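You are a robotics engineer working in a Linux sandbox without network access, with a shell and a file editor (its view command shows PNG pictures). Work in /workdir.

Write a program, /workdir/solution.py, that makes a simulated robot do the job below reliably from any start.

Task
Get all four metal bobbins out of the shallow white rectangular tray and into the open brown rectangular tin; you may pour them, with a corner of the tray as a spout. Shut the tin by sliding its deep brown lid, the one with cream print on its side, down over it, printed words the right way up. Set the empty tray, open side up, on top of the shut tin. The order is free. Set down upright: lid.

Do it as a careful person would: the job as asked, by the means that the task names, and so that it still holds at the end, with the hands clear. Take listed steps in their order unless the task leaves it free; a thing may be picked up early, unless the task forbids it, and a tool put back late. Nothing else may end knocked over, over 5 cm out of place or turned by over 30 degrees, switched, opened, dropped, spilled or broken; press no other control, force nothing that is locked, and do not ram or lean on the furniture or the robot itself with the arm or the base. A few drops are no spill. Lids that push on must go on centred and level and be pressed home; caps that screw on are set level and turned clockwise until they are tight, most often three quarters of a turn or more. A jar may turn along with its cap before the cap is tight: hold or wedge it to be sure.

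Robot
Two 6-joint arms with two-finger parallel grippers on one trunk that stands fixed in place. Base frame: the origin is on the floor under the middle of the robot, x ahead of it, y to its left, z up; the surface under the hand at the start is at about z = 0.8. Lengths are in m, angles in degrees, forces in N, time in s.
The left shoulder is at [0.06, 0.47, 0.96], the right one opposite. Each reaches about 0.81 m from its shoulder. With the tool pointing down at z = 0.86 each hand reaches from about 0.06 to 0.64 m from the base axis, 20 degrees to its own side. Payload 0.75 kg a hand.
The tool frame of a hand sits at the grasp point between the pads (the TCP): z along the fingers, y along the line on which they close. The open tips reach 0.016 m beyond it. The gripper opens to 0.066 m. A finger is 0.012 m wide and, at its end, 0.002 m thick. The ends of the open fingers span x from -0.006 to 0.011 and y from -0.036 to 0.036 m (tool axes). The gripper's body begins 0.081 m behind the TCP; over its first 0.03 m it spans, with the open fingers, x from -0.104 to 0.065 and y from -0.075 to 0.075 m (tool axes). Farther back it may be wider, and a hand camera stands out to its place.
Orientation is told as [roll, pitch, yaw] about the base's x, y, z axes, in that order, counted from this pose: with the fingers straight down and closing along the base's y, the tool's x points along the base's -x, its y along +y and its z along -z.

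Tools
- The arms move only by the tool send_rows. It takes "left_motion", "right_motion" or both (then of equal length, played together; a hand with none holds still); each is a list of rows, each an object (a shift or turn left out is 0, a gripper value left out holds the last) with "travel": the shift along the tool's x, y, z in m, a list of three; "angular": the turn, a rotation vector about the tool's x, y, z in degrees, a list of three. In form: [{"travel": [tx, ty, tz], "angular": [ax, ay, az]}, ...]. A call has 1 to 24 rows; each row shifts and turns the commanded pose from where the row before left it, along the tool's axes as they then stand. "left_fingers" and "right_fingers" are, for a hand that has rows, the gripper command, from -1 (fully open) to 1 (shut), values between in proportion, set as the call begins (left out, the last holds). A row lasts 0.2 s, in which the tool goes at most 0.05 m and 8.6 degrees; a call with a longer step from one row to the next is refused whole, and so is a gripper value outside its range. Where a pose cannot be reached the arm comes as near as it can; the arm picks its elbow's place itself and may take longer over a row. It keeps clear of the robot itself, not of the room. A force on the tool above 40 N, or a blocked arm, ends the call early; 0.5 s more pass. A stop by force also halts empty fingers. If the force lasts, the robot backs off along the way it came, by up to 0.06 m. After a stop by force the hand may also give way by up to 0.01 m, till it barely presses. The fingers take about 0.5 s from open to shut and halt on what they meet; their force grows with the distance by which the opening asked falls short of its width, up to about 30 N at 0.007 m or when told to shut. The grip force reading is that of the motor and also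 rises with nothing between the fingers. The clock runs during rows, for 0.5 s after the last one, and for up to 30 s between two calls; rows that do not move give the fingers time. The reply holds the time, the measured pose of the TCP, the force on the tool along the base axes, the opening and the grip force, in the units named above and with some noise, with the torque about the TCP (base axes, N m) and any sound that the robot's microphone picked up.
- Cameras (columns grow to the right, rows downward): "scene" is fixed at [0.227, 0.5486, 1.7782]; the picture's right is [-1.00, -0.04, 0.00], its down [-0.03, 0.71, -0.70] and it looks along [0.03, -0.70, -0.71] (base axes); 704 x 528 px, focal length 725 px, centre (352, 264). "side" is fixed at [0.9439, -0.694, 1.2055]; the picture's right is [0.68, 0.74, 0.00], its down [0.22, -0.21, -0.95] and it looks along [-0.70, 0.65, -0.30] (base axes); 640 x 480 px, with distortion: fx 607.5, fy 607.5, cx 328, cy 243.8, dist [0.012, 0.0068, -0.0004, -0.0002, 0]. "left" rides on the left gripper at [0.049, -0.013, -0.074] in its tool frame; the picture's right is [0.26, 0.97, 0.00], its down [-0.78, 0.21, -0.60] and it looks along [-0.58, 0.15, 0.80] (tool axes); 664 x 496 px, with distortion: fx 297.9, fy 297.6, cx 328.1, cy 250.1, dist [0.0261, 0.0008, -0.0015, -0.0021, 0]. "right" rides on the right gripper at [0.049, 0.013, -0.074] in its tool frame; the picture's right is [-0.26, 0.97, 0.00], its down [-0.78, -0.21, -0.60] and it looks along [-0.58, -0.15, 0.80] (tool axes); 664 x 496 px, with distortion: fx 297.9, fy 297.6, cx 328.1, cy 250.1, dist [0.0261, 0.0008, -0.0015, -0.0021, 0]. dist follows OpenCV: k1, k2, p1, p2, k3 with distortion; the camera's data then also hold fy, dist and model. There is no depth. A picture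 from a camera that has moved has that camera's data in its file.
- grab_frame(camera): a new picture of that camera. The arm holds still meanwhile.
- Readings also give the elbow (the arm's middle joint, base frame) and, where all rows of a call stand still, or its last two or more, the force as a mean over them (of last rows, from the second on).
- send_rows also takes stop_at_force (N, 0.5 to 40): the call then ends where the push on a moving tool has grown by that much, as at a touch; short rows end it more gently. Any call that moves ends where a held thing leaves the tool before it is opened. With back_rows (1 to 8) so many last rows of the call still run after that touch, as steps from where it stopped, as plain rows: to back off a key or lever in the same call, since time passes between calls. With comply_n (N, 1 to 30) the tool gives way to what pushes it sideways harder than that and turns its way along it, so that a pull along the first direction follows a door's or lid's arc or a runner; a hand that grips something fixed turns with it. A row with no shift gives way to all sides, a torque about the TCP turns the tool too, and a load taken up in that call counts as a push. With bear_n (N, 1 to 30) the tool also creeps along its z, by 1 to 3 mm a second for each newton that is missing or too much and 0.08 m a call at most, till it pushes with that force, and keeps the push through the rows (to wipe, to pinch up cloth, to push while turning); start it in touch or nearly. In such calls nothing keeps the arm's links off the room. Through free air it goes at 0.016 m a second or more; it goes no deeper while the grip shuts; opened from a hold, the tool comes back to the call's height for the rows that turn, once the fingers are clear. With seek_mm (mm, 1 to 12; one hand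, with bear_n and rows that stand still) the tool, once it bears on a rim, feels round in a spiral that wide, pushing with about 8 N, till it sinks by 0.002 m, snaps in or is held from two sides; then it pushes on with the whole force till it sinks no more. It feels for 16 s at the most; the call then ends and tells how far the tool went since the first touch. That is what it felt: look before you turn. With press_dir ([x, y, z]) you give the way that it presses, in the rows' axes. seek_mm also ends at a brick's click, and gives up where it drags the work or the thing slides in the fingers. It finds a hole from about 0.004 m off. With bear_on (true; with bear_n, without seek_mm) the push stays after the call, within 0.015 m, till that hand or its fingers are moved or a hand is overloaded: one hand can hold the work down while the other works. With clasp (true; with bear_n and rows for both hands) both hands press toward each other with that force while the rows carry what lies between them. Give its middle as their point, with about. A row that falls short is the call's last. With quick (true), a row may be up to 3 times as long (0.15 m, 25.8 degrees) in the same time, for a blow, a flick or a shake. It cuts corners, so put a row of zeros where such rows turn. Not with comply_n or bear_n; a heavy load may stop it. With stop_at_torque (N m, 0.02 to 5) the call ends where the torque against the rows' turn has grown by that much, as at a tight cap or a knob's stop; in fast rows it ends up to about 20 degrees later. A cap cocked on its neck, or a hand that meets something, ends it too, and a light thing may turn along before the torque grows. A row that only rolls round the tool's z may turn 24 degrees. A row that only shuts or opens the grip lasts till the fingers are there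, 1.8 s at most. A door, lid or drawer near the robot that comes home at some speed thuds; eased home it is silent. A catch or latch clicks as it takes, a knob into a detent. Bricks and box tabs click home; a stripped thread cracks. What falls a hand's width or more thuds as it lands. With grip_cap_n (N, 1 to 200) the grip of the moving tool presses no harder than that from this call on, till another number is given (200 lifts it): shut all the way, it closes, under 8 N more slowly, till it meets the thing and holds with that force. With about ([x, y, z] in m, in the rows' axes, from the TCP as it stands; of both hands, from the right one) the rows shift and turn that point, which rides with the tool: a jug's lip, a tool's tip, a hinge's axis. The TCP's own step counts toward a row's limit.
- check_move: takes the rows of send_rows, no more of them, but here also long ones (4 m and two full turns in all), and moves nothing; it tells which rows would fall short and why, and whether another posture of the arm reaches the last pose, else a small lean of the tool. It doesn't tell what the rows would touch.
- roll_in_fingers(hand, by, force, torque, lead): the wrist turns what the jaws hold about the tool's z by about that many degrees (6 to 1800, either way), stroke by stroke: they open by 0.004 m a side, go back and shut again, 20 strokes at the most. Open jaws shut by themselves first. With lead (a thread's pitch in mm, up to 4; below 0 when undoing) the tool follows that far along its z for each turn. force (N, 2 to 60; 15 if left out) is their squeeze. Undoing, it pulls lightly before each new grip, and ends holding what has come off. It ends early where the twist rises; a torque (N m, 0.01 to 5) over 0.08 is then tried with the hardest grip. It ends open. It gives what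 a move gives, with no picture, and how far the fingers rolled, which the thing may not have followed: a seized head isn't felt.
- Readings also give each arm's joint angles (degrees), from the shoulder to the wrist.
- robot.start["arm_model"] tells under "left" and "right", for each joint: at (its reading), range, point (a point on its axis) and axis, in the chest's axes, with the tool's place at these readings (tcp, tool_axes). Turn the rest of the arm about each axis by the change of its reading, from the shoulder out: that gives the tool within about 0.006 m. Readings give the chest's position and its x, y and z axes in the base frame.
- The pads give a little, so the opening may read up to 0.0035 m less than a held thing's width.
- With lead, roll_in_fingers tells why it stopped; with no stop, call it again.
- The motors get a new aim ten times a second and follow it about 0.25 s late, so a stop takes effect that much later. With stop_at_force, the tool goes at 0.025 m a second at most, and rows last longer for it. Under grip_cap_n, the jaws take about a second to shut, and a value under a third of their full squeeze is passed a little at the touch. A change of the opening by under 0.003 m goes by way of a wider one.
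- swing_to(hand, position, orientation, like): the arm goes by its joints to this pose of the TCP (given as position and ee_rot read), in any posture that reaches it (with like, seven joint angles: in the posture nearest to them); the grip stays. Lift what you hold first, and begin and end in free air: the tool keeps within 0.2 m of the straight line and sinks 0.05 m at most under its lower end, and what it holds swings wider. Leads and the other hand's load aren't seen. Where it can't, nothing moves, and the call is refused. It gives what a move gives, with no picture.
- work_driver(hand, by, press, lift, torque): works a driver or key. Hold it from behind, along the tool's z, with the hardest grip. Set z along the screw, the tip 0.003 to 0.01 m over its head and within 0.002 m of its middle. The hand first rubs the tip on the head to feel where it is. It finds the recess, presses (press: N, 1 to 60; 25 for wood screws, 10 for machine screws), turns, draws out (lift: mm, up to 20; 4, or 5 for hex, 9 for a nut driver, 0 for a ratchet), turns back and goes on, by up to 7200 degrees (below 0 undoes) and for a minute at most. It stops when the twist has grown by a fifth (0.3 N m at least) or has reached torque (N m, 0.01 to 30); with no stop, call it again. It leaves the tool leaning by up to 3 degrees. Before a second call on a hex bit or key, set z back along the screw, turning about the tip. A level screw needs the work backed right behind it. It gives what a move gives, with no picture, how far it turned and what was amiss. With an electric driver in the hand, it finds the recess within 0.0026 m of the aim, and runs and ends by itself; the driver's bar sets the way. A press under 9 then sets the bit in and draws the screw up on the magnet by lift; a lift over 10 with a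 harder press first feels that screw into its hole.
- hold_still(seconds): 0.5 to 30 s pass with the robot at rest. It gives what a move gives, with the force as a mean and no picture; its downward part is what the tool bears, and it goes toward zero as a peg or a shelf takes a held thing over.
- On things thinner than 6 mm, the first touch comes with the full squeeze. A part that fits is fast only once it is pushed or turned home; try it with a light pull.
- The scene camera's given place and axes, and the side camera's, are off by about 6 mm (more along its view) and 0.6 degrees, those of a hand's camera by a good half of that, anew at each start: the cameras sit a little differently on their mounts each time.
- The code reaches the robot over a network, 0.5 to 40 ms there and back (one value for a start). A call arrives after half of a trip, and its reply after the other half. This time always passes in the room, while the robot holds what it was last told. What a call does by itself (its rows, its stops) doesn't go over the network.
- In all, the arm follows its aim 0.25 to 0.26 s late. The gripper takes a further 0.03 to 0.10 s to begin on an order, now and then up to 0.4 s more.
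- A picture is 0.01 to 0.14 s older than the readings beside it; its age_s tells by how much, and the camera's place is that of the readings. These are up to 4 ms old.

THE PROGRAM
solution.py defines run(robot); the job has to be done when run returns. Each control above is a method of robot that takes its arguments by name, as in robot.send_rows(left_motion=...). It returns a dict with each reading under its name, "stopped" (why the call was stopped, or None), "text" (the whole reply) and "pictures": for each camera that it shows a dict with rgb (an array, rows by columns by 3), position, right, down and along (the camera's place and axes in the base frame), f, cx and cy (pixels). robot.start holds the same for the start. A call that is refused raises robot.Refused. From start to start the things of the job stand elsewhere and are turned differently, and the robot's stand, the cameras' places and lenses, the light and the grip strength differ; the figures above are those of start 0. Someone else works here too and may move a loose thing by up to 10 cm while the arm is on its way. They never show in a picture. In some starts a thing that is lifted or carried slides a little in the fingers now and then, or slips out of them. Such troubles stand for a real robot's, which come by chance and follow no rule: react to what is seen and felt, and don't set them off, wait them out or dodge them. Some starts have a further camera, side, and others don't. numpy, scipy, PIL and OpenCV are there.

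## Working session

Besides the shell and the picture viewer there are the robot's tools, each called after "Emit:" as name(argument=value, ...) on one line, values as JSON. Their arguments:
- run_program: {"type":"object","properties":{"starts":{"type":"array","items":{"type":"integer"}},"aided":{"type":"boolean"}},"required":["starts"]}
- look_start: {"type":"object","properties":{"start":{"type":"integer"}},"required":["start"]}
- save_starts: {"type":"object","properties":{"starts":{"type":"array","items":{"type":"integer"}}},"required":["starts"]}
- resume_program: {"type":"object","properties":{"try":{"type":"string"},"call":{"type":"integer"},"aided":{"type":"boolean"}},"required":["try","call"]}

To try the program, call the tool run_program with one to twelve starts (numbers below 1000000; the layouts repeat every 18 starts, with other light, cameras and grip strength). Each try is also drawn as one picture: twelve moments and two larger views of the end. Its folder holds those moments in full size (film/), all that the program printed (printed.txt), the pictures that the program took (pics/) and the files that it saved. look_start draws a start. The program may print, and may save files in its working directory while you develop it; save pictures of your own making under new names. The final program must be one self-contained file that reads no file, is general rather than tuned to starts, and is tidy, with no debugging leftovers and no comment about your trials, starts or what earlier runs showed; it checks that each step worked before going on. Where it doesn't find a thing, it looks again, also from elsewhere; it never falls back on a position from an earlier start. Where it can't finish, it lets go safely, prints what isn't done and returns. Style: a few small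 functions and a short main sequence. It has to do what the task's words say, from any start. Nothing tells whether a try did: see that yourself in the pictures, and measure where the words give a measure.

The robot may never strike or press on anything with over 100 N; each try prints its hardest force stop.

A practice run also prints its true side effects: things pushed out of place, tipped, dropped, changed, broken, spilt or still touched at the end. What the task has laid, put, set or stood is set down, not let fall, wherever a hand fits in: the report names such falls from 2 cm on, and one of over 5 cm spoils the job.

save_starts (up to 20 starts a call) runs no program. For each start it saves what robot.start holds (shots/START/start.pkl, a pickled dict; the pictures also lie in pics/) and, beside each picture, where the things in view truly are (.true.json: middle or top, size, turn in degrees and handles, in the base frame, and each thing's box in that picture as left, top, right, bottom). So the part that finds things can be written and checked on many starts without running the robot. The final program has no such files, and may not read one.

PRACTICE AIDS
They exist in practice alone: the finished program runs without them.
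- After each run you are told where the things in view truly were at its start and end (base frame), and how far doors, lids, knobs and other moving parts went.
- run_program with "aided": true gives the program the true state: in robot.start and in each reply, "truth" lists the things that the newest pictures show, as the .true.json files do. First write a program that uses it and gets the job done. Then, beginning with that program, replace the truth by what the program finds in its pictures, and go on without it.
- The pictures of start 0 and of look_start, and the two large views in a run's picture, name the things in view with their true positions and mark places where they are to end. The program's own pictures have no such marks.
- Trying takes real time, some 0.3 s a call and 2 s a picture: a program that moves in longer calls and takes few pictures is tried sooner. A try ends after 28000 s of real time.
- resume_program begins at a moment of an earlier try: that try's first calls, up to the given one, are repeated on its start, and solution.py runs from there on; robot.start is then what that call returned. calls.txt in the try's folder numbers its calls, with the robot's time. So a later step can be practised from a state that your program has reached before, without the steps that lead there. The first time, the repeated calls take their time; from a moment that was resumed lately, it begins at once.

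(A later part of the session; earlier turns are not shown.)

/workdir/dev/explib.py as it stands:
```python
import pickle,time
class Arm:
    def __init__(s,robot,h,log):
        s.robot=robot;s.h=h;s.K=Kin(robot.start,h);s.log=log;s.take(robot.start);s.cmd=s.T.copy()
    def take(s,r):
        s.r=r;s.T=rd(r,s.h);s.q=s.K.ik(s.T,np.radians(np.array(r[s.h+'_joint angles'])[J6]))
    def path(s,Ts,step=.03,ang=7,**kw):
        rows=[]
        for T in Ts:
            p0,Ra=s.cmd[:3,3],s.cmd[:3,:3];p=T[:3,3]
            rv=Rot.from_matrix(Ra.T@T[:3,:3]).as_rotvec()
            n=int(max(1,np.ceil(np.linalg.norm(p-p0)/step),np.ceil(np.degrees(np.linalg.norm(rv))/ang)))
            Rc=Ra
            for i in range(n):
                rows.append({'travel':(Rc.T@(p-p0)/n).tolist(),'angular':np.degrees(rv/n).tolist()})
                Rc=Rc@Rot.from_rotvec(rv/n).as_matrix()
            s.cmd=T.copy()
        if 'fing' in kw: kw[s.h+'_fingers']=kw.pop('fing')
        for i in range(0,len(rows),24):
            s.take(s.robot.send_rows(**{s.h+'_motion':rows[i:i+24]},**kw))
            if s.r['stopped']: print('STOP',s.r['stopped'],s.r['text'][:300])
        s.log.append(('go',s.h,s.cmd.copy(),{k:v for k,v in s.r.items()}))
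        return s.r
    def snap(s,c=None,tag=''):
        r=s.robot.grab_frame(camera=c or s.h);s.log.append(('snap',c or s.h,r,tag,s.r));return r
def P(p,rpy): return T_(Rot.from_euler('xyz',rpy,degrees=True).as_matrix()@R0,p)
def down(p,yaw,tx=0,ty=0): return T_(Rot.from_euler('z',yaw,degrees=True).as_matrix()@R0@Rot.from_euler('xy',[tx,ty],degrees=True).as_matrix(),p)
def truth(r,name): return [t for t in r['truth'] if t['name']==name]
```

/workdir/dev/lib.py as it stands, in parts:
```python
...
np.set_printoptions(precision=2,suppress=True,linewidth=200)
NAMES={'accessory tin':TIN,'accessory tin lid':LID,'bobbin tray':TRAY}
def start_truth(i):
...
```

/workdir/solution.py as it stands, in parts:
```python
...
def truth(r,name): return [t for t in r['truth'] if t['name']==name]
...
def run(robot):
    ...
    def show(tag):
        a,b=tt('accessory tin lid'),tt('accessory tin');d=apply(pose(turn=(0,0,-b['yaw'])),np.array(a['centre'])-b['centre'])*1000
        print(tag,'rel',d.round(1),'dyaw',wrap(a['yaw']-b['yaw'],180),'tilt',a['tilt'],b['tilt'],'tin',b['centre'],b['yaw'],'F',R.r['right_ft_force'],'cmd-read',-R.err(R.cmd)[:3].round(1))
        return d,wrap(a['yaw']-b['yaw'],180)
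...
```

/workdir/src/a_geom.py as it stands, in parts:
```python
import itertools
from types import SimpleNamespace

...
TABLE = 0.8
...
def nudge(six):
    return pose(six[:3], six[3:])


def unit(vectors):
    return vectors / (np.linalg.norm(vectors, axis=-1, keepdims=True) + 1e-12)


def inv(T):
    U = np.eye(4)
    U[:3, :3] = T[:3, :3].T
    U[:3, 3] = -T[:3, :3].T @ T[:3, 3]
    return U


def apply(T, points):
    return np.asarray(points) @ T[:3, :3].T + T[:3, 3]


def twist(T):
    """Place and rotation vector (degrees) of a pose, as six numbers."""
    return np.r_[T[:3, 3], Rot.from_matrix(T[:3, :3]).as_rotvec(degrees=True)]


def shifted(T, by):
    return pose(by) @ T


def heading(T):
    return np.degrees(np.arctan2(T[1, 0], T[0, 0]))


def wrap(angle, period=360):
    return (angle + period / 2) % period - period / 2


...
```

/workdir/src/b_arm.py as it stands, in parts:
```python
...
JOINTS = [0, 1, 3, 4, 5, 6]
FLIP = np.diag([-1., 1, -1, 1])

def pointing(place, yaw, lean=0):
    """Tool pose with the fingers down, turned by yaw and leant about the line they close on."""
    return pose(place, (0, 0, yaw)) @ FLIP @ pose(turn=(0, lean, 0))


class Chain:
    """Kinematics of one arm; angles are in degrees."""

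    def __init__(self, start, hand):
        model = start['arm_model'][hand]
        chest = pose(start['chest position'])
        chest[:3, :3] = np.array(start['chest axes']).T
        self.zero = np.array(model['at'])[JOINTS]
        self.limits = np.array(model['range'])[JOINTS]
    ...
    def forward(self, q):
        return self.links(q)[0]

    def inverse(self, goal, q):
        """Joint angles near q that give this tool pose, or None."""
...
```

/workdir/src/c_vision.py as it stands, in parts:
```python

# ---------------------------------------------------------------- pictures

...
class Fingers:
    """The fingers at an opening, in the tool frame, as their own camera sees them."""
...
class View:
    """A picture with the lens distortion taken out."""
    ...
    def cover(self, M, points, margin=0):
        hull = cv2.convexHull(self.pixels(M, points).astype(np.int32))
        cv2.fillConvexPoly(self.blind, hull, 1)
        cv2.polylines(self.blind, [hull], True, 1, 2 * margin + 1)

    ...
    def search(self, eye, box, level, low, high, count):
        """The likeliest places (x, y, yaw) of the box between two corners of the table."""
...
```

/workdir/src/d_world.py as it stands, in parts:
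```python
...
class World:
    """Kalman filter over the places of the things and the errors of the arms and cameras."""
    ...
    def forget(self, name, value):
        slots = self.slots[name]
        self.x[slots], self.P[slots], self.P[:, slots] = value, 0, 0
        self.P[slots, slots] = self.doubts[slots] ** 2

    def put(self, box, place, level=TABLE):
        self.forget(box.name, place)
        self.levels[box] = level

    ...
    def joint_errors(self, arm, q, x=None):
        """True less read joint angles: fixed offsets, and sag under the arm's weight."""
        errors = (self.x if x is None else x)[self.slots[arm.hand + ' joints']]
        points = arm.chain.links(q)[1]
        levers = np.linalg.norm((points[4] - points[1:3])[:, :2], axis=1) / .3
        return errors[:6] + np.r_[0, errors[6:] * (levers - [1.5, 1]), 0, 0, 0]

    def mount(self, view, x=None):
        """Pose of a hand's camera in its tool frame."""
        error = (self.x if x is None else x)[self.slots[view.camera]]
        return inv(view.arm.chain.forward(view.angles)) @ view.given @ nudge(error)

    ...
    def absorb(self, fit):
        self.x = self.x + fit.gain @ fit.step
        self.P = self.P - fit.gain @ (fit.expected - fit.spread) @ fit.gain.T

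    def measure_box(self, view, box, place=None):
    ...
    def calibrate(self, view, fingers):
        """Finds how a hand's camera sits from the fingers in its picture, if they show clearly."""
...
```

```bash
cd /workdir && python3 - <<'E'
p='/workdir/src/b_arm.py';s=open(p).read()
a=s.index("def pointing");b=s.index("class Chain")
s=s[:a].rstrip()+'''
OPEN = .066
PINCH = np.array([.0025, 0, .015])  # where the fingertips meet, in the tool frame
# How far a joint's aim leads it while it turns up, and down, and the most that is ever asked.
LEAD_UP = np.array([.08, .15, .15, 0, 0, .15])
LEAD_DOWN = np.array([-.08, -1, 0, -.1, -.1, -.15])
LEAD_MOST = np.array([.7, 3, 2.2, 1.2, 1.5, 1])


class Trouble(Exception):
    """A step did not work out."""


def pinching(place, yaw, lean=(0, 0, 0)):
    """Tool pose with the fingertips at a place: pointing down, turned by yaw, then leant."""
    return pose(place, lean) @ pose(turn=(0, 0, yaw)) @ FLIP @ pose(-PINCH)


'''+s[b:]+'''

class Arm:
    """One arm, moved by true tool poses; the world knows its errors."""

    def __init__(self, robot, world, hand):
        self.robot, self.world, self.hand = robot, world, hand
        self.chain = Chain(robot.start, hand)
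        self.shoulder = self.chain.points[1]
        self.side = 1 if hand == 'left' else -1
        self.read(robot.start)
        self.aim = self.q
        self.opening = OPEN   # as last ordered
        self.load = None      # the box in the fingers and its pose in the tool frame
        self.calibrated = False

    def read(self, reply):
        T = pose(reply[self.hand + '_position'])
        T[:3, :3] = Rot.from_euler('xyz', reply[self.hand + '_ee_rot'], degrees=True).as_matrix() @ FLIP[:3, :3]
        angles = np.array(reply[self.hand + '_joint angles'])[JOINTS]
        finer = self.chain.inverse(T, angles)
        self.q = angles if finer is None else finer
        self.width = reply[self.hand + '_width']
        self.push = reply[self.hand + '_ft_force'][2]

    def pose(self):
        return self.chain.forward(self.q + self.world.joint_errors(self, self.q))

    def outward(self, place):
        return unit((place - self.shoulder) * [1, 1, 0])

    def solve(self, goal, spare=0):
        """Joint readings that put the tool at the goal, with so many degrees to spare, or None."""
        wrist = apply(goal, [0, 0, -.2]) - self.shoulder
        if np.linalg.norm(wrist) > .602 - spare / 1000:
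            return None
        waist = np.degrees(np.arctan2(wrist[1], wrist[0]))
        q = self.chain.inverse(goal, np.array([waist, 20, 75, 0, 90, wrap(waist - heading(goal @ FLIP))]))
        if q is None:
            return None
        q[5] = wrap(q[5])
        q = q - self.world.joint_errors(self, q)
        low, high = self.chain.limits.T
        return q if q[2] > 18 and abs(q[3]) < 80 and np.all((q > low + 3 + spare) & (q < high - 3 - spare)) else None

    def need(self, goal):
        q = self.solve(goal)
        if q is None:
            raise Trouble(f'the {self.hand} arm does not reach')
        return q

    def send(self, aim, pace, **options):
        """Turns the joints evenly to a new aim, by at most `pace` metres a row."""
        change = twist(inv(self.chain.forward(self.aim)) @ self.chain.forward(aim))
        count = int(max(np.linalg.norm(change[:3]) / pace, np.abs(aim - self.aim).max() / (pace * 180))) + 1
        while True:
            path = [self.chain.forward(q) for q in np.linspace(self.aim, aim, count + 1)]
            steps = np.array([twist(inv(a) @ b) for a, b in zip(path, path[1:])])
            if np.linalg.norm(steps[:, :3], axis=1).max() < .049 and np.linalg.norm(steps[:, 3:], axis=1).max() < 8.4:
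                break
            count += 1
        rows = [{'travel': step[:3].tolist(), 'angular': step[3:].tolist()} for step in steps]
        self.aim = aim
        for first in range(0, count, 24):
            reply = self.robot.send_rows(**{self.hand + '_motion': rows[first:first + 24]}, **options)
            self.read(reply)
            if reply['stopped'] or 'out of reach' in reply['text']:
                self.aim = self.q
                raise Trouble(f"the {self.hand} arm was stopped: {reply['stopped'] or 'out of reach'}")

    def travel(self, goal):
        q = self.need(goal)
        self.send(q + np.where(q > self.q, LEAD_UP, LEAD_DOWN), .04 if self.opening else .025)

    def glide(self, goals, slack=.007):
        """Follows near poses closely, making up for friction; gives up where the tool is held back."""
        for goal in goals:
            q = self.need(goal)
            lead = np.clip(self.aim - self.q, -LEAD_MOST, LEAD_MOST)
            lead = np.where(q - self.q > LEAD_MOST / 10, np.maximum(lead, LEAD_UP), lead)
            lead = np.where(self.q - q > LEAD_MOST / 10, np.minimum(lead, LEAD_DOWN), lead)
            sinking = goal[2, 3] < self.pose()[2, 3]
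            self.send(q + lead, .008)
            self.trace(goal)
            if sinking and self.pose()[2, 3] - goal[2, 3] > slack:
                raise Trouble(f'the {self.hand} hand met something')

    def trace(self, goal):
        pass

    def approach(self, goal, way, distances):
        self.glide([shifted(goal, way * distance) for distance in distances])

    def withdraw(self, way, distance):
        start = self.pose()
        self.glide([shifted(start, way * part) for part in (.006, .018, .035) if part < distance])
        self.travel(shifted(start, way * distance))

    def grip(self, opening):
        self.opening = opening
        self.read(self.robot.send_rows(**{self.hand + '_motion': [{}, {}], self.hand + '_fingers': 1 - 2 * opening / OPEN}))
'''
open(p,'w').write(s)

p='/workdir/src/d_world.py';s=open(p).read()
s+='''
    def place(self, box):
        return self.x[self.slots[box.name]].copy()

    def guesses(self, view, box, level, low, high, count):
        """Places in the view that look like the box, with their fits, the best first."""
        eye, found = self.eye(view), []
        for place in view.search(eye, box, level, low, high, count):
            if all(other is box or self.levels[other] != level or np.hypot(*(self.place(other) - place)[:2]) > .04
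                   for other in self.levels):
                trial = copy.copy(self)
                trial.x, trial.P, trial.levels = self.x.copy(), self.P.copy(), dict(self.levels)
                trial.put(box, place, level)
                found.append((place, trial.measure_box(view, box)))
        return sorted(found, key=lambda guess: guess[1].strain / 50 - guess[1].share)

    def spot(self, view, box, near=None, radius=.13, level=None):
        """Looks for the box in a view, where it was and then around; tells whether it was seen."""
        level = level or self.levels.get(box, TABLE)
        known = self.levels.get(box) == level
        fit = self.measure_box(view, box) if known else None
        if not (known and sound(fit)):
            near = (self.place(box) if near is None else near)[:2]
            guesses = self.guesses(view, box, level, near - radius, near + radius, 2) if radius else []
            if not guesses or not sound(guesses[0][1]):
                return False
            place = guesses[0][0]
            fit = self.measure_box(view, box, place) if known and np.hypot(*(place - self.place(box))[:2]) < .04 else None
            if fit is None or not sound(fit):
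                self.put(box, place, level)
                fit = guesses[0][1]
        self.absorb(fit)
        return True


def sound(fit):
    return fit.share > .8 and fit.strain < 14
'''
open(p,'w').write(s)
p='/workdir/src/a_geom.py';s=open(p).read()
s=s.replace("import itertools\n","import copy\nimport itertools\n")
open(p,'w').write(s)
E
cat > src/e_cell.py <<'E'


# ---------------------------------------------------------------- looking and planning

AREA = np.array([[.15, -.62], [.66, .42]])  # the part of the table where things are sought
BOBBIN_RADIUS, BOBBIN_HEIGHT, FLOOR = .0105, .011, .004


def hand_points(opening):
    """Points on the fingers and on the face of the gripper's body, in the tool frame."""
    depths = np.array([0, 8, 16, 26, 36, 46, 56, 70, 85])
    outer = np.interp(depths, [0, 36, 56, 97], [2, 18, 26, 42])
    fingers = [[2.5 + x * min(3.75 + .36 * depth, 25), sign * (opening * 500 + y * thick), 16 - depth]
               for depth, thick in zip(depths, outer) for x in (-1, 0, 1) for y in (0, 1) for sign in (-1, 1)]
    body = [[x, y, -81] for x in np.linspace(-104, 65, 9) for y in np.linspace(-75, 75, 8)]
    return np.array(fingers + body) / 1000


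def gap(points, size, radius=0):
    """Distance of points from a rounded rectangle about the origin, below zero inside."""
    beyond = np.abs(points[:, :2]) - np.array(size[:2]) / 2 + radius
    return np.linalg.norm(np.maximum(beyond, 0), axis=1) + np.minimum(beyond.max(1), 0) - radius


def choose(options, what):
    """The cheapest option whose poses its arm reaches."""
    for option in sorted(options, key=lambda option: option.cost):
        if all(option.arm.solve(T, 7) is not None for T in option.poses):
            return option
    raise Trouble(f'no arm reaches {what}')


def twisting(arm, T):
    """Cost of turning the wrist away from its middle."""
    outward = arm.outward(T[:3, 3])
    return (wrap(heading(T @ FLIP) - np.degrees(np.arctan2(outward[1], outward[0]))) / 120) ** 2


def viewpoint(arm, T, target, spot):
    """The tool turned like T, placed so that the target lies at this spot of its frame."""
    return shifted(T, target - apply(T, np.array(spot) * [1, -arm.side, 1]))


class Cell:
    """The robot with what it knows."""

    def __init__(self, robot):
        self.robot, self.world = robot, World()
        self.arms = [Arm(robot, self.world, hand) for hand in ('right', 'left')]
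        self.fixed = [camera for camera in ('scene', 'side') if camera in robot.start['pictures']]
        self.out = list(self.arms)  # the arms that are not parked

    def park(self, arm):
        if arm in self.out:
            if arm.pose()[2, 3] < .96:
                arm.withdraw(-arm.pose()[:3, 2], .97 - arm.pose()[2, 3])
            arm.travel(pinching((.33, .42 * arm.side, 1.09), 0))
            self.out.remove(arm)

    def use(self, arm):
        for other in self.arms:
            if other is not arm:
                self.park(other)
        self.out = [arm]
        return arm

    def photo(self, camera):
        return View(camera, self.robot.grab_frame(camera=camera)['pictures'][camera])

    def look(self, arm):
        """A view from the arm's camera, with the fingers and their load blanked out."""
        view = View(arm.hand, self.robot.grab_frame(camera=arm.hand)['pictures'][arm.hand], arm)
        fingers = Fingers(arm.width)
        self.world.forget('play', 0)
        if not arm.calibrated and arm.opening == OPEN:
            arm.calibrated = self.world.calibrate(view, fingers)
        M = inv(self.world.mount(view))
        for part in fingers.parts:
            view.cover(M, part)
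        if arm.load:
            box, held = arm.load
            fit = view.fit(box, M @ held, np.diag([.005, .002, .005, 3, 5, 2]) ** 2, 24)
            arm.sure = fit.share > .7
            if arm.sure:
                arm.load = box, held @ nudge(fit.step)
            view.cover(M @ arm.load[1], box.corners, 4)
        return view

    def top(self, box):
        return apply(self.world.pose(box), box.size * UP)

    def overlook(self, arms, target, height=.13, turn=0):
        """Brings a camera over a target and gives its view."""
        options = []
        for arm, lean, yaw in itertools.product(arms, (0, 10, 20, 30, 40), range(-180, 180, 20)):
            outward = arm.outward(target)
            T = pinching(target, np.degrees(np.arctan2(outward[1], outward[0])) + yaw, np.cross(outward, UP) * lean)
            spot = (.015, .01, height) if not arm.load else (.005, .1, height)
            T = viewpoint(arm, T, target, spot)
            if T[2, 3] > TABLE + (.17 if arm.load else .13) and not (arm.load and lean):
                cost = lean / 10 + abs(yaw - turn) / 30 + np.linalg.norm(target - arm.shoulder)
                options.append(SimpleNamespace(cost=cost, arm=arm, poses=[T]))
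        plan = choose(options, 'a place to look from')
        self.use(plan.arm).travel(plan.poses[0])
        return self.look(plan.arm)

    def hints(self, box, level):
        """Places where the box may be: the last known, what the fixed cameras suggest, then all over."""
        if box in self.world.levels:
            yield self.world.place(box)
        for camera in self.fixed:
            for place, fit in self.world.guesses(self.photo(camera), box, level, *AREA, 5)[:2]:
                yield place
        for y in (-.2, 0, .2, -.4):
            yield np.array([.38, y])

    def locate(self, box, arms=None, level=None):
        """Finds the box with a hand's camera; gives the view that shows it."""
        level = level or self.world.levels.get(box, TABLE)
        for place in self.hints(box, level):
            for height, turn in ((.15, 0), (.2, 60)):
                try:
                    view = self.overlook(arms or self.arms, np.r_[place[:2], level + box.size[2]], height, turn)
                except Trouble:
                    break
                if view.arm.calibrated and self.world.spot(view, box, place, level=level):
                    return view
        raise Trouble(f'the {box.name} is not to be found')

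    def survey(self, box, arms=None):
        """Looks at the box from several sides, which also shows the errors of that arm."""
        arm = self.locate(box, arms).arm
        for height, turn in ((.2, -80), (.14, 80)):
            self.watch(self.overlook([arm], self.top(box), height, turn), box)
        return arm

    def watch(self, view, box=None):
        """Brings all known things up to date with a view; tells whether it shows the box."""
        seen = [other for other in sorted(self.world.levels, key=lambda other: other is not box)
                if self.world.spot(view, other, radius=.13 if other is box or not view.arm else 0)]
        return box in seen

    def clearance(self, points, but=None):
        """Least distance from the points to the table's things."""
        gaps = [1]
        for box in self.world.levels:
            if box is not but:
                local = apply(inv(self.world.pose(box)), points)
                gaps.append(np.maximum(gap(local, box.size, box.radius), local[:, 2] - box.size[2]).min())
        return min(gaps)
E
cat > dev/z_log.py <<'E'


# ---- development only
import pickle as _pickle, time as _time, traceback as _tb
np.set_printoptions(precision=2, suppress=True, linewidth=200)
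_LOG = []; _ST = {}
class _Spy:
    def __init__(s, robot): s._r = robot; s.start = robot.start; s.Refused = robot.Refused; s.n = 0; s.last = robot.start; s.truth = {}
    def __getattr__(s, name):
        f = getattr(s._r, name)
        def g(**kw):
            r = f(**kw); s.n += 1
            if 'time' in r: s.last = r
            for t in r.get('truth') or []:
                if 'size' in t: s.truth[t['name']] = t
            s.things = r.get('truth')
            if r.get('stopped'): print('   !! stopped', s.n, r['stopped'], r['text'][-400:].replace('\n', ' | '))
            return r
        return g
def _rel():
    T = _ST['spy'].truth
    if not _ST.get('rel') or 'accessory tin' not in T or 'accessory tin lid' not in T: return ''
    a, b = T['accessory tin lid'], T['accessory tin']
    d = apply(pose(turn=(0, 0, -b['yaw'])), np.array(a['centre']) - b['centre']) * 1000
    return f"rel {d.round(1)} dyaw {wrap(a['yaw'] - b['yaw'], 180)} tilt {a['tilt']} {b['tilt']} tin {b['centre']}"
def _trace(s, goal):
    T = s.pose(); tip = s.load[1][:3, 3] if s.load else PINCH
    print(f"      g{_ST['spy'].n} z {goal[2, 3]:.3f} err", ((apply(T, tip) - apply(goal, tip)) * 1000).round(1), twist(T @ inv(goal))[3:].round(1), 'F', s.push, _rel())
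Arm.trace = _trace
_spot = World.spot
def _spy_spot(s, view, box, *a, **k):
    old = s.place(box); ok = _spot(s, view, box, *a, **k)
    if ok or k.get('radius', 1):
        name = {'tin': 'accessory tin', 'lid': 'accessory tin lid', 'tray': 'bobbin tray'}[box.name]; t = _ST['spy'].truth.get(name)
        e = '' if not t else f"true err {((s.place(box)[:2] - t['centre'][:2]) * 1000).round(1)} {wrap(s.place(box)[2] - t['yaw'], 180):.1f}"
        f = s.measure_box(view, box) if box in s.levels else None
        print(f"   spot {_ST['spy'].n} {view.camera} {box.name} {ok} share {f.share if f else 0:.2f} at {s.place(box).round(3)} moved {np.hypot(*(s.place(box) - old)[:2]) * 1000:.1f}", e)
    return ok
World.spot = _spy_spot
_view = View.__init__
def _spy_view(s, camera, picture, arm=None):
    _view(s, camera, picture, arm); w = _ST['cell'].world
    _LOG.append(dict(n=_ST['spy'].n, camera=camera, picture={k: v for k, v in picture.items() if k != 'rgb'}, jpg=cv2.imencode('.png', picture['rgb'])[1], q=arm and arm.q, width=arm and arm.width,
                     load=arm and arm.load and (arm.load[0].name, arm.load[1]), x=w.x.copy(), P=w.P.copy(), levels={b.name: l for b, l in w.levels.items()}, things=getattr(_ST['spy'], 'things', None)))
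View.__init__ = _spy_view
_cell = Cell.__init__
def _spy_cell(s, robot): _cell(s, robot); _ST['cell'] = s
Cell.__init__ = _spy_cell
_run = run
def run(robot):
    _ST['spy'] = _Spy(robot); t = _time.time()
    try: _run(_ST['spy'])
    except Exception: _tb.print_exc(); print(_tb.format_exc())
    _pickle.dump(({k: v for k, v in robot.start.items() if k != 'pictures'}, _LOG), open('log.pkl', 'wb'))
    print('real', round(_time.time() - t), 'cpu', round(_time.process_time()))
E
cat > dev/e5.py <<'E'

HOOK = [(-14, -20, -25, 12, 5.5), (-12, -17, -10, 12, 5.5), (-10, -14, 0, 12, 5.5), (-7, -10, 5, 12, 5.5), (-4, -6, 5.5, 12, 5.5),
        (-1.5, -2.5, 5.5, 12, 5.5), (.5, .5, 5.5, 12, 5.5), (1, 1, 6, 8, 5), (1, 1, 6, 4, 4), (1, 1, 7, 1, 2), (.7, .7, 10, 0, 0),
        (0, 0, 18, 0, 0)]
def hooked(tin, signs, row):
    sx, sy = signs
    u, v, d, roll, pitch = row
    corner = np.array([-sx * .059 + sx * u / 1000, -sy * .025 + sy * v / 1000, .075 - d / 1000])
    return tin @ pose(corner) @ pose(turn=(0, -sx * pitch, 0)) @ pose(turn=(sy * roll, 0, 0)) @ pose((sx * .06, sy * .026, 0))
def run(robot):
    cell = Cell(robot); W = cell.world; R = cell.arms[0]
    cell.survey(TIN, [R]); cell.survey(LID, [R]); cell.locate(TRAY); print(W.x[W.slots['right joints']])
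    cell.locate(LID, [R])
    lid = W.pose(LID); opts = []
    for flip in (0, 180):
        G = pinching(apply(lid, (0, 0, .048)), heading(lid) + flip)
        opts.append(SimpleNamespace(cost=twisting(R, G), arm=R, poses=[G]))
    G = choose(opts, 'lid').poses[0]
    R.travel(viewpoint(R, G, cell.top(LID), (.01, .005, .1))); cell.watch(cell.look(R), LID)
    G = shifted(G, (W.pose(LID) - lid)[:3, 3])
    R.approach(G, UP, (.06, .043, .028, .014, 0)); R.grip(0); print('width', R.width)
    R.load = LID, inv(G) @ lid @ pose(apply(inv(lid), W.pose(LID)[:3, 3]) * 0); R.load = LID, inv(G) @ W.pose(LID); del W.levels[LID]
    R.withdraw(UP, .12); _ST['rel'] = 1
    rng = np.random.default_rng(1)
    for trial, (ex, ey, ez, ea) in enumerate([(0, 0, 0, 0), (2, 2, 0, 0), (-2, -2, 0, 0), (2, -2, 2, 0), (0, 0, -2, 1.5), (-2, 2, 0, -1.5), (-3, -3, 0, 0), (3.5, 3.5, 0, 0)]):
        opts = []
        for flip in (0, 180):
            T = W.pose(TIN) @ pose((0, 0, .075), (0, 0, flip)) @ inv(R.load[1])
            opts.append(SimpleNamespace(cost=twisting(R, T), arm=R, poses=[viewpoint(R, T, cell.top(TIN), (.005, .095, .115))], flip=flip))
        o = choose(opts, 'tin'); R.travel(o.poses[0]); before = R.load[1]
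        print('=== trial', ex, ey, ez, ea, cell.watch(cell.look(R), TIN), R.sure, twist(inv(before) @ R.load[1]) * [1e3, 1e3, 1e3, 1, 1, 1]); cell.photo('scene')
        tin = W.pose(TIN) @ pose(turn=(0, 0, o.flip)); out = R.outward(tin[:3, 3]) @ tin[:3, :3]; signs = np.sign(out[:2]); print('signs', signs, out)
        tin = tin @ pose(np.array([ex * signs[0], ey * signs[1], ez]) / 1000, (0, 0, ea))
        path = [hooked(tin, signs, row) @ inv(R.load[1]) for row in HOOK]
        R.travel(shifted(path[0], UP * .02))
        try:
            R.glide(path)
            R.approach(path[-1], -UP, (.012,))
        except Trouble as t: print(t)
        cell.photo('side')
        R.withdraw(UP, .08); W.put(TIN, W.place(TIN))
E
cat src/[a-e]_*.py dev/e5.py dev/z_log.py > solution.py; python3 -c "import solution"
```

```text
(no output)
```

Emit:
run_program(starts=[12], aided=true)

```text
start 12: the program ran to its end; ended at 237 s after 206 calls; force stops 0; side effects: spares tin lid is still touched; picture: runs/006_start12/film.png
truly, at the start (base frame, m): full bobbin middle [0.263, 0.085, 0.809], turned -90.0 degrees; accessory tin middle [0.379, -0.069, 0.837], turned 133.0 degrees; empty bobbin middle [0.263, 0.035, 0.809], turned -90.0 degrees; empty bobbin middle [0.297, 0.035, 0.809], turned -90.0 degrees; full bobbin middle [0.297, 0.085, 0.809], turned -90.0 degrees; accessory tin lid middle [0.333, -0.317, 0.837], turned 69.0 degrees; bobbin tray middle [0.28, 0.06, 0.806], turned -90.0 degrees; leather tab middle [0.46, 0.065, 0.801], turned -83.0 degrees; leather strap middle [0.475, 0.125, 0.801], turned -95.0 degrees; leather strap middle [0.48, 0.185, 0.801], turned -86.0 degrees; heavy thread spool middle [0.57, 0.025, 0.822], turned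 -90.0 degrees
truly, at the end (base frame, m): full bobbin middle [0.263, 0.085, 0.809], turned -90.0 degrees; accessory tin middle [0.375, -0.062, 0.837], turned 136.0 degrees; empty bobbin middle [0.263, 0.035, 0.809], turned -90.0 degrees; empty bobbin middle [0.297, 0.035, 0.809], turned -90.0 degrees; full bobbin middle [0.297, 0.085, 0.809], turned -90.0 degrees; accessory tin lid middle [0.376, -0.064, 0.956], turned -44.0 degrees; bobbin tray middle [0.28, 0.06, 0.806], turned -90.0 degrees; leather tab middle [0.46, 0.065, 0.801], turned -83.0 degrees; heavy thread spool middle [0.57, 0.025, 0.822], turned -90.0 degrees; leather strap middle [0.475, 0.125, 0.801], turned -95.0 degrees; leather strap middle [0.48, 0.185, 0.801], turned -86.0 degrees; leather panel middle [0.57, -0.4, 0.801], turned -87.0 degrees
   0.6  0. ] F -8.2 rel [-1.4  1.4 60. ] dyaw 0.0 tilt 2 0 tin [0.376, -0.067, 0.837]
      g183 z 0.940 err [-1.3 -0.8 -0.8] [0.  0.2 0.1] F -10.1 rel [-0.7  0.7 84. ] dyaw 0.0 tilt 3 0 tin [0.376, -0.067, 0.837]
   spot 186 right tin True share 0.92 at [  0.37  -0.07 135.51] moved 5.1 true err [-5.4 -2.2] 0.5
=== trial 3.5 3.5 0 0 True True [-2.01  0.46  0.62  0.45  1.69 -0.05]
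signs [-1.  1.] [-0.12  0.99  0.  ]
      g189 z 0.967 err [4.5 3.3 4.2] [ 0.5 -0.5 -0.3] F 6.9 rel [-14.1  21.2 117. ] dyaw 1.0 tilt 15 0 tin [0.376, -0.067, 0.837]
      g190 z 0.952 err [-0.4 -1.2 -1.5] [ 0.5  0.1 -0.1] F 6.4 rel [-12.7  24.   97. ] dyaw 1.0 tilt 15 0 tin [0.376, -0.067, 0.837]
      g191 z 0.942 err [-2.8 -1.7 -3.5] [-0.3  0.4  0.3] F -1.7 rel [-9.2 23.3 85. ] dyaw 1.0 tilt 14 0 tin [0.376, -0.067, 0.837]
      g192 z 0.937 err [ 0.2  0.2 -0.9] [-0.2 -0.3  0.2] F 0.3 rel [-7.1 15.6 82. ] dyaw 1.0 tilt 15 0 tin [0.376, -0.067, 0.837]
      g193 z 0.937 err [ 1.4 -1.3 -0.2] [-0.1 -0.1  0.1] F -4.2 rel [-5.7 11.3 83. ] dyaw 1.0 tilt 15 0 tin [0.376, -0.067, 0.837]
      g194 z 0.937 err [-0.4  0.5 -0.4] [-0.   0.1 -0.4] F -4.6 rel [-4.2  8.5 83. ] dyaw 0.0 tilt 15 0 tin [0.374, -0.065, 0.837]
      g195 z 0.937 err [0.1 0.7 0.4] [-0.   0.2  0.2] F -4.6 rel [-4.1  8.6 83. ] dyaw 0.0 tilt 15 0 tin [0.375, -0.061, 0.837]
      g196 z 0.935 err [-1.5 -1.4  0.9] [-0.1 -0.2  0. ] F -4.6 rel [-3.4  7.8 82. ] dyaw 0.0 tilt 11 0 tin [0.375, -0.061, 0.837]
      g197 z 0.932 err [0.2 0.5 0. ] [-0.   0.1  0. ] F -2.7 rel [-2.1  2.2 78. ] dyaw 0.0 tilt 7 0 tin [0.375, -0.061, 0.837]
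      g198 z 0.928 err [ 0.1  0.5 -2.1] [0.  0.2 0.2] F -5.2 rel [-1.4  1.4 72. ] dyaw 0.0 tilt 4 0 tin [0.375, -0.06, 0.837]
      g199 z 0.923 err [-0.5 -0.   0.7] [-0.2  0.2  0.2] F -5.0 rel [ 0.   1.4 69. ] dyaw 0.0 tilt 2 0 tin [0.375, -0.06, 0.837]
      g200 z 0.915 err [1.9 1.9 3.6] [ 0.2 -0.5 -0.2] F 5.3 rel [ 0.  0. 64.] dyaw 0.0 tilt 2 0 tin [0.376, -0.06, 0.837]
      g201 z 0.903 err [1.6 0.4 0.9] [ 0.3 -0.  -0.1] F 5.2 rel [-1.4  1.4 50. ] dyaw 0.0 tilt 2 0 tin [0.376, -0.06, 0.837]
      g203 z 0.910 err [-0.8 -1.7 -1.8] [-0.6  0.3  0. ] F -6.5 rel [-1.4  0.  54. ] dyaw 0.0 tilt 1 0 tin [0.375, -0.062, 0.837]
      g204 z 0.922 err [-1.9 -1.7 -6.4] [-0.8  0.7  0. ] F -8.9 rel [-0.7  0.7 61. ] dyaw 0.0 tilt 1 0 tin [0.375, -0.062, 0.837]
      g205 z 0.939 err [-1.2 -1.4 -4.2] [-0.6  0.5  0.1] F -10.2 rel [-0.7  0.7 80. ] dyaw 0.0 tilt 1 0 tin [0.375, -0.062, 0.837]
real 549 cpu 16
```

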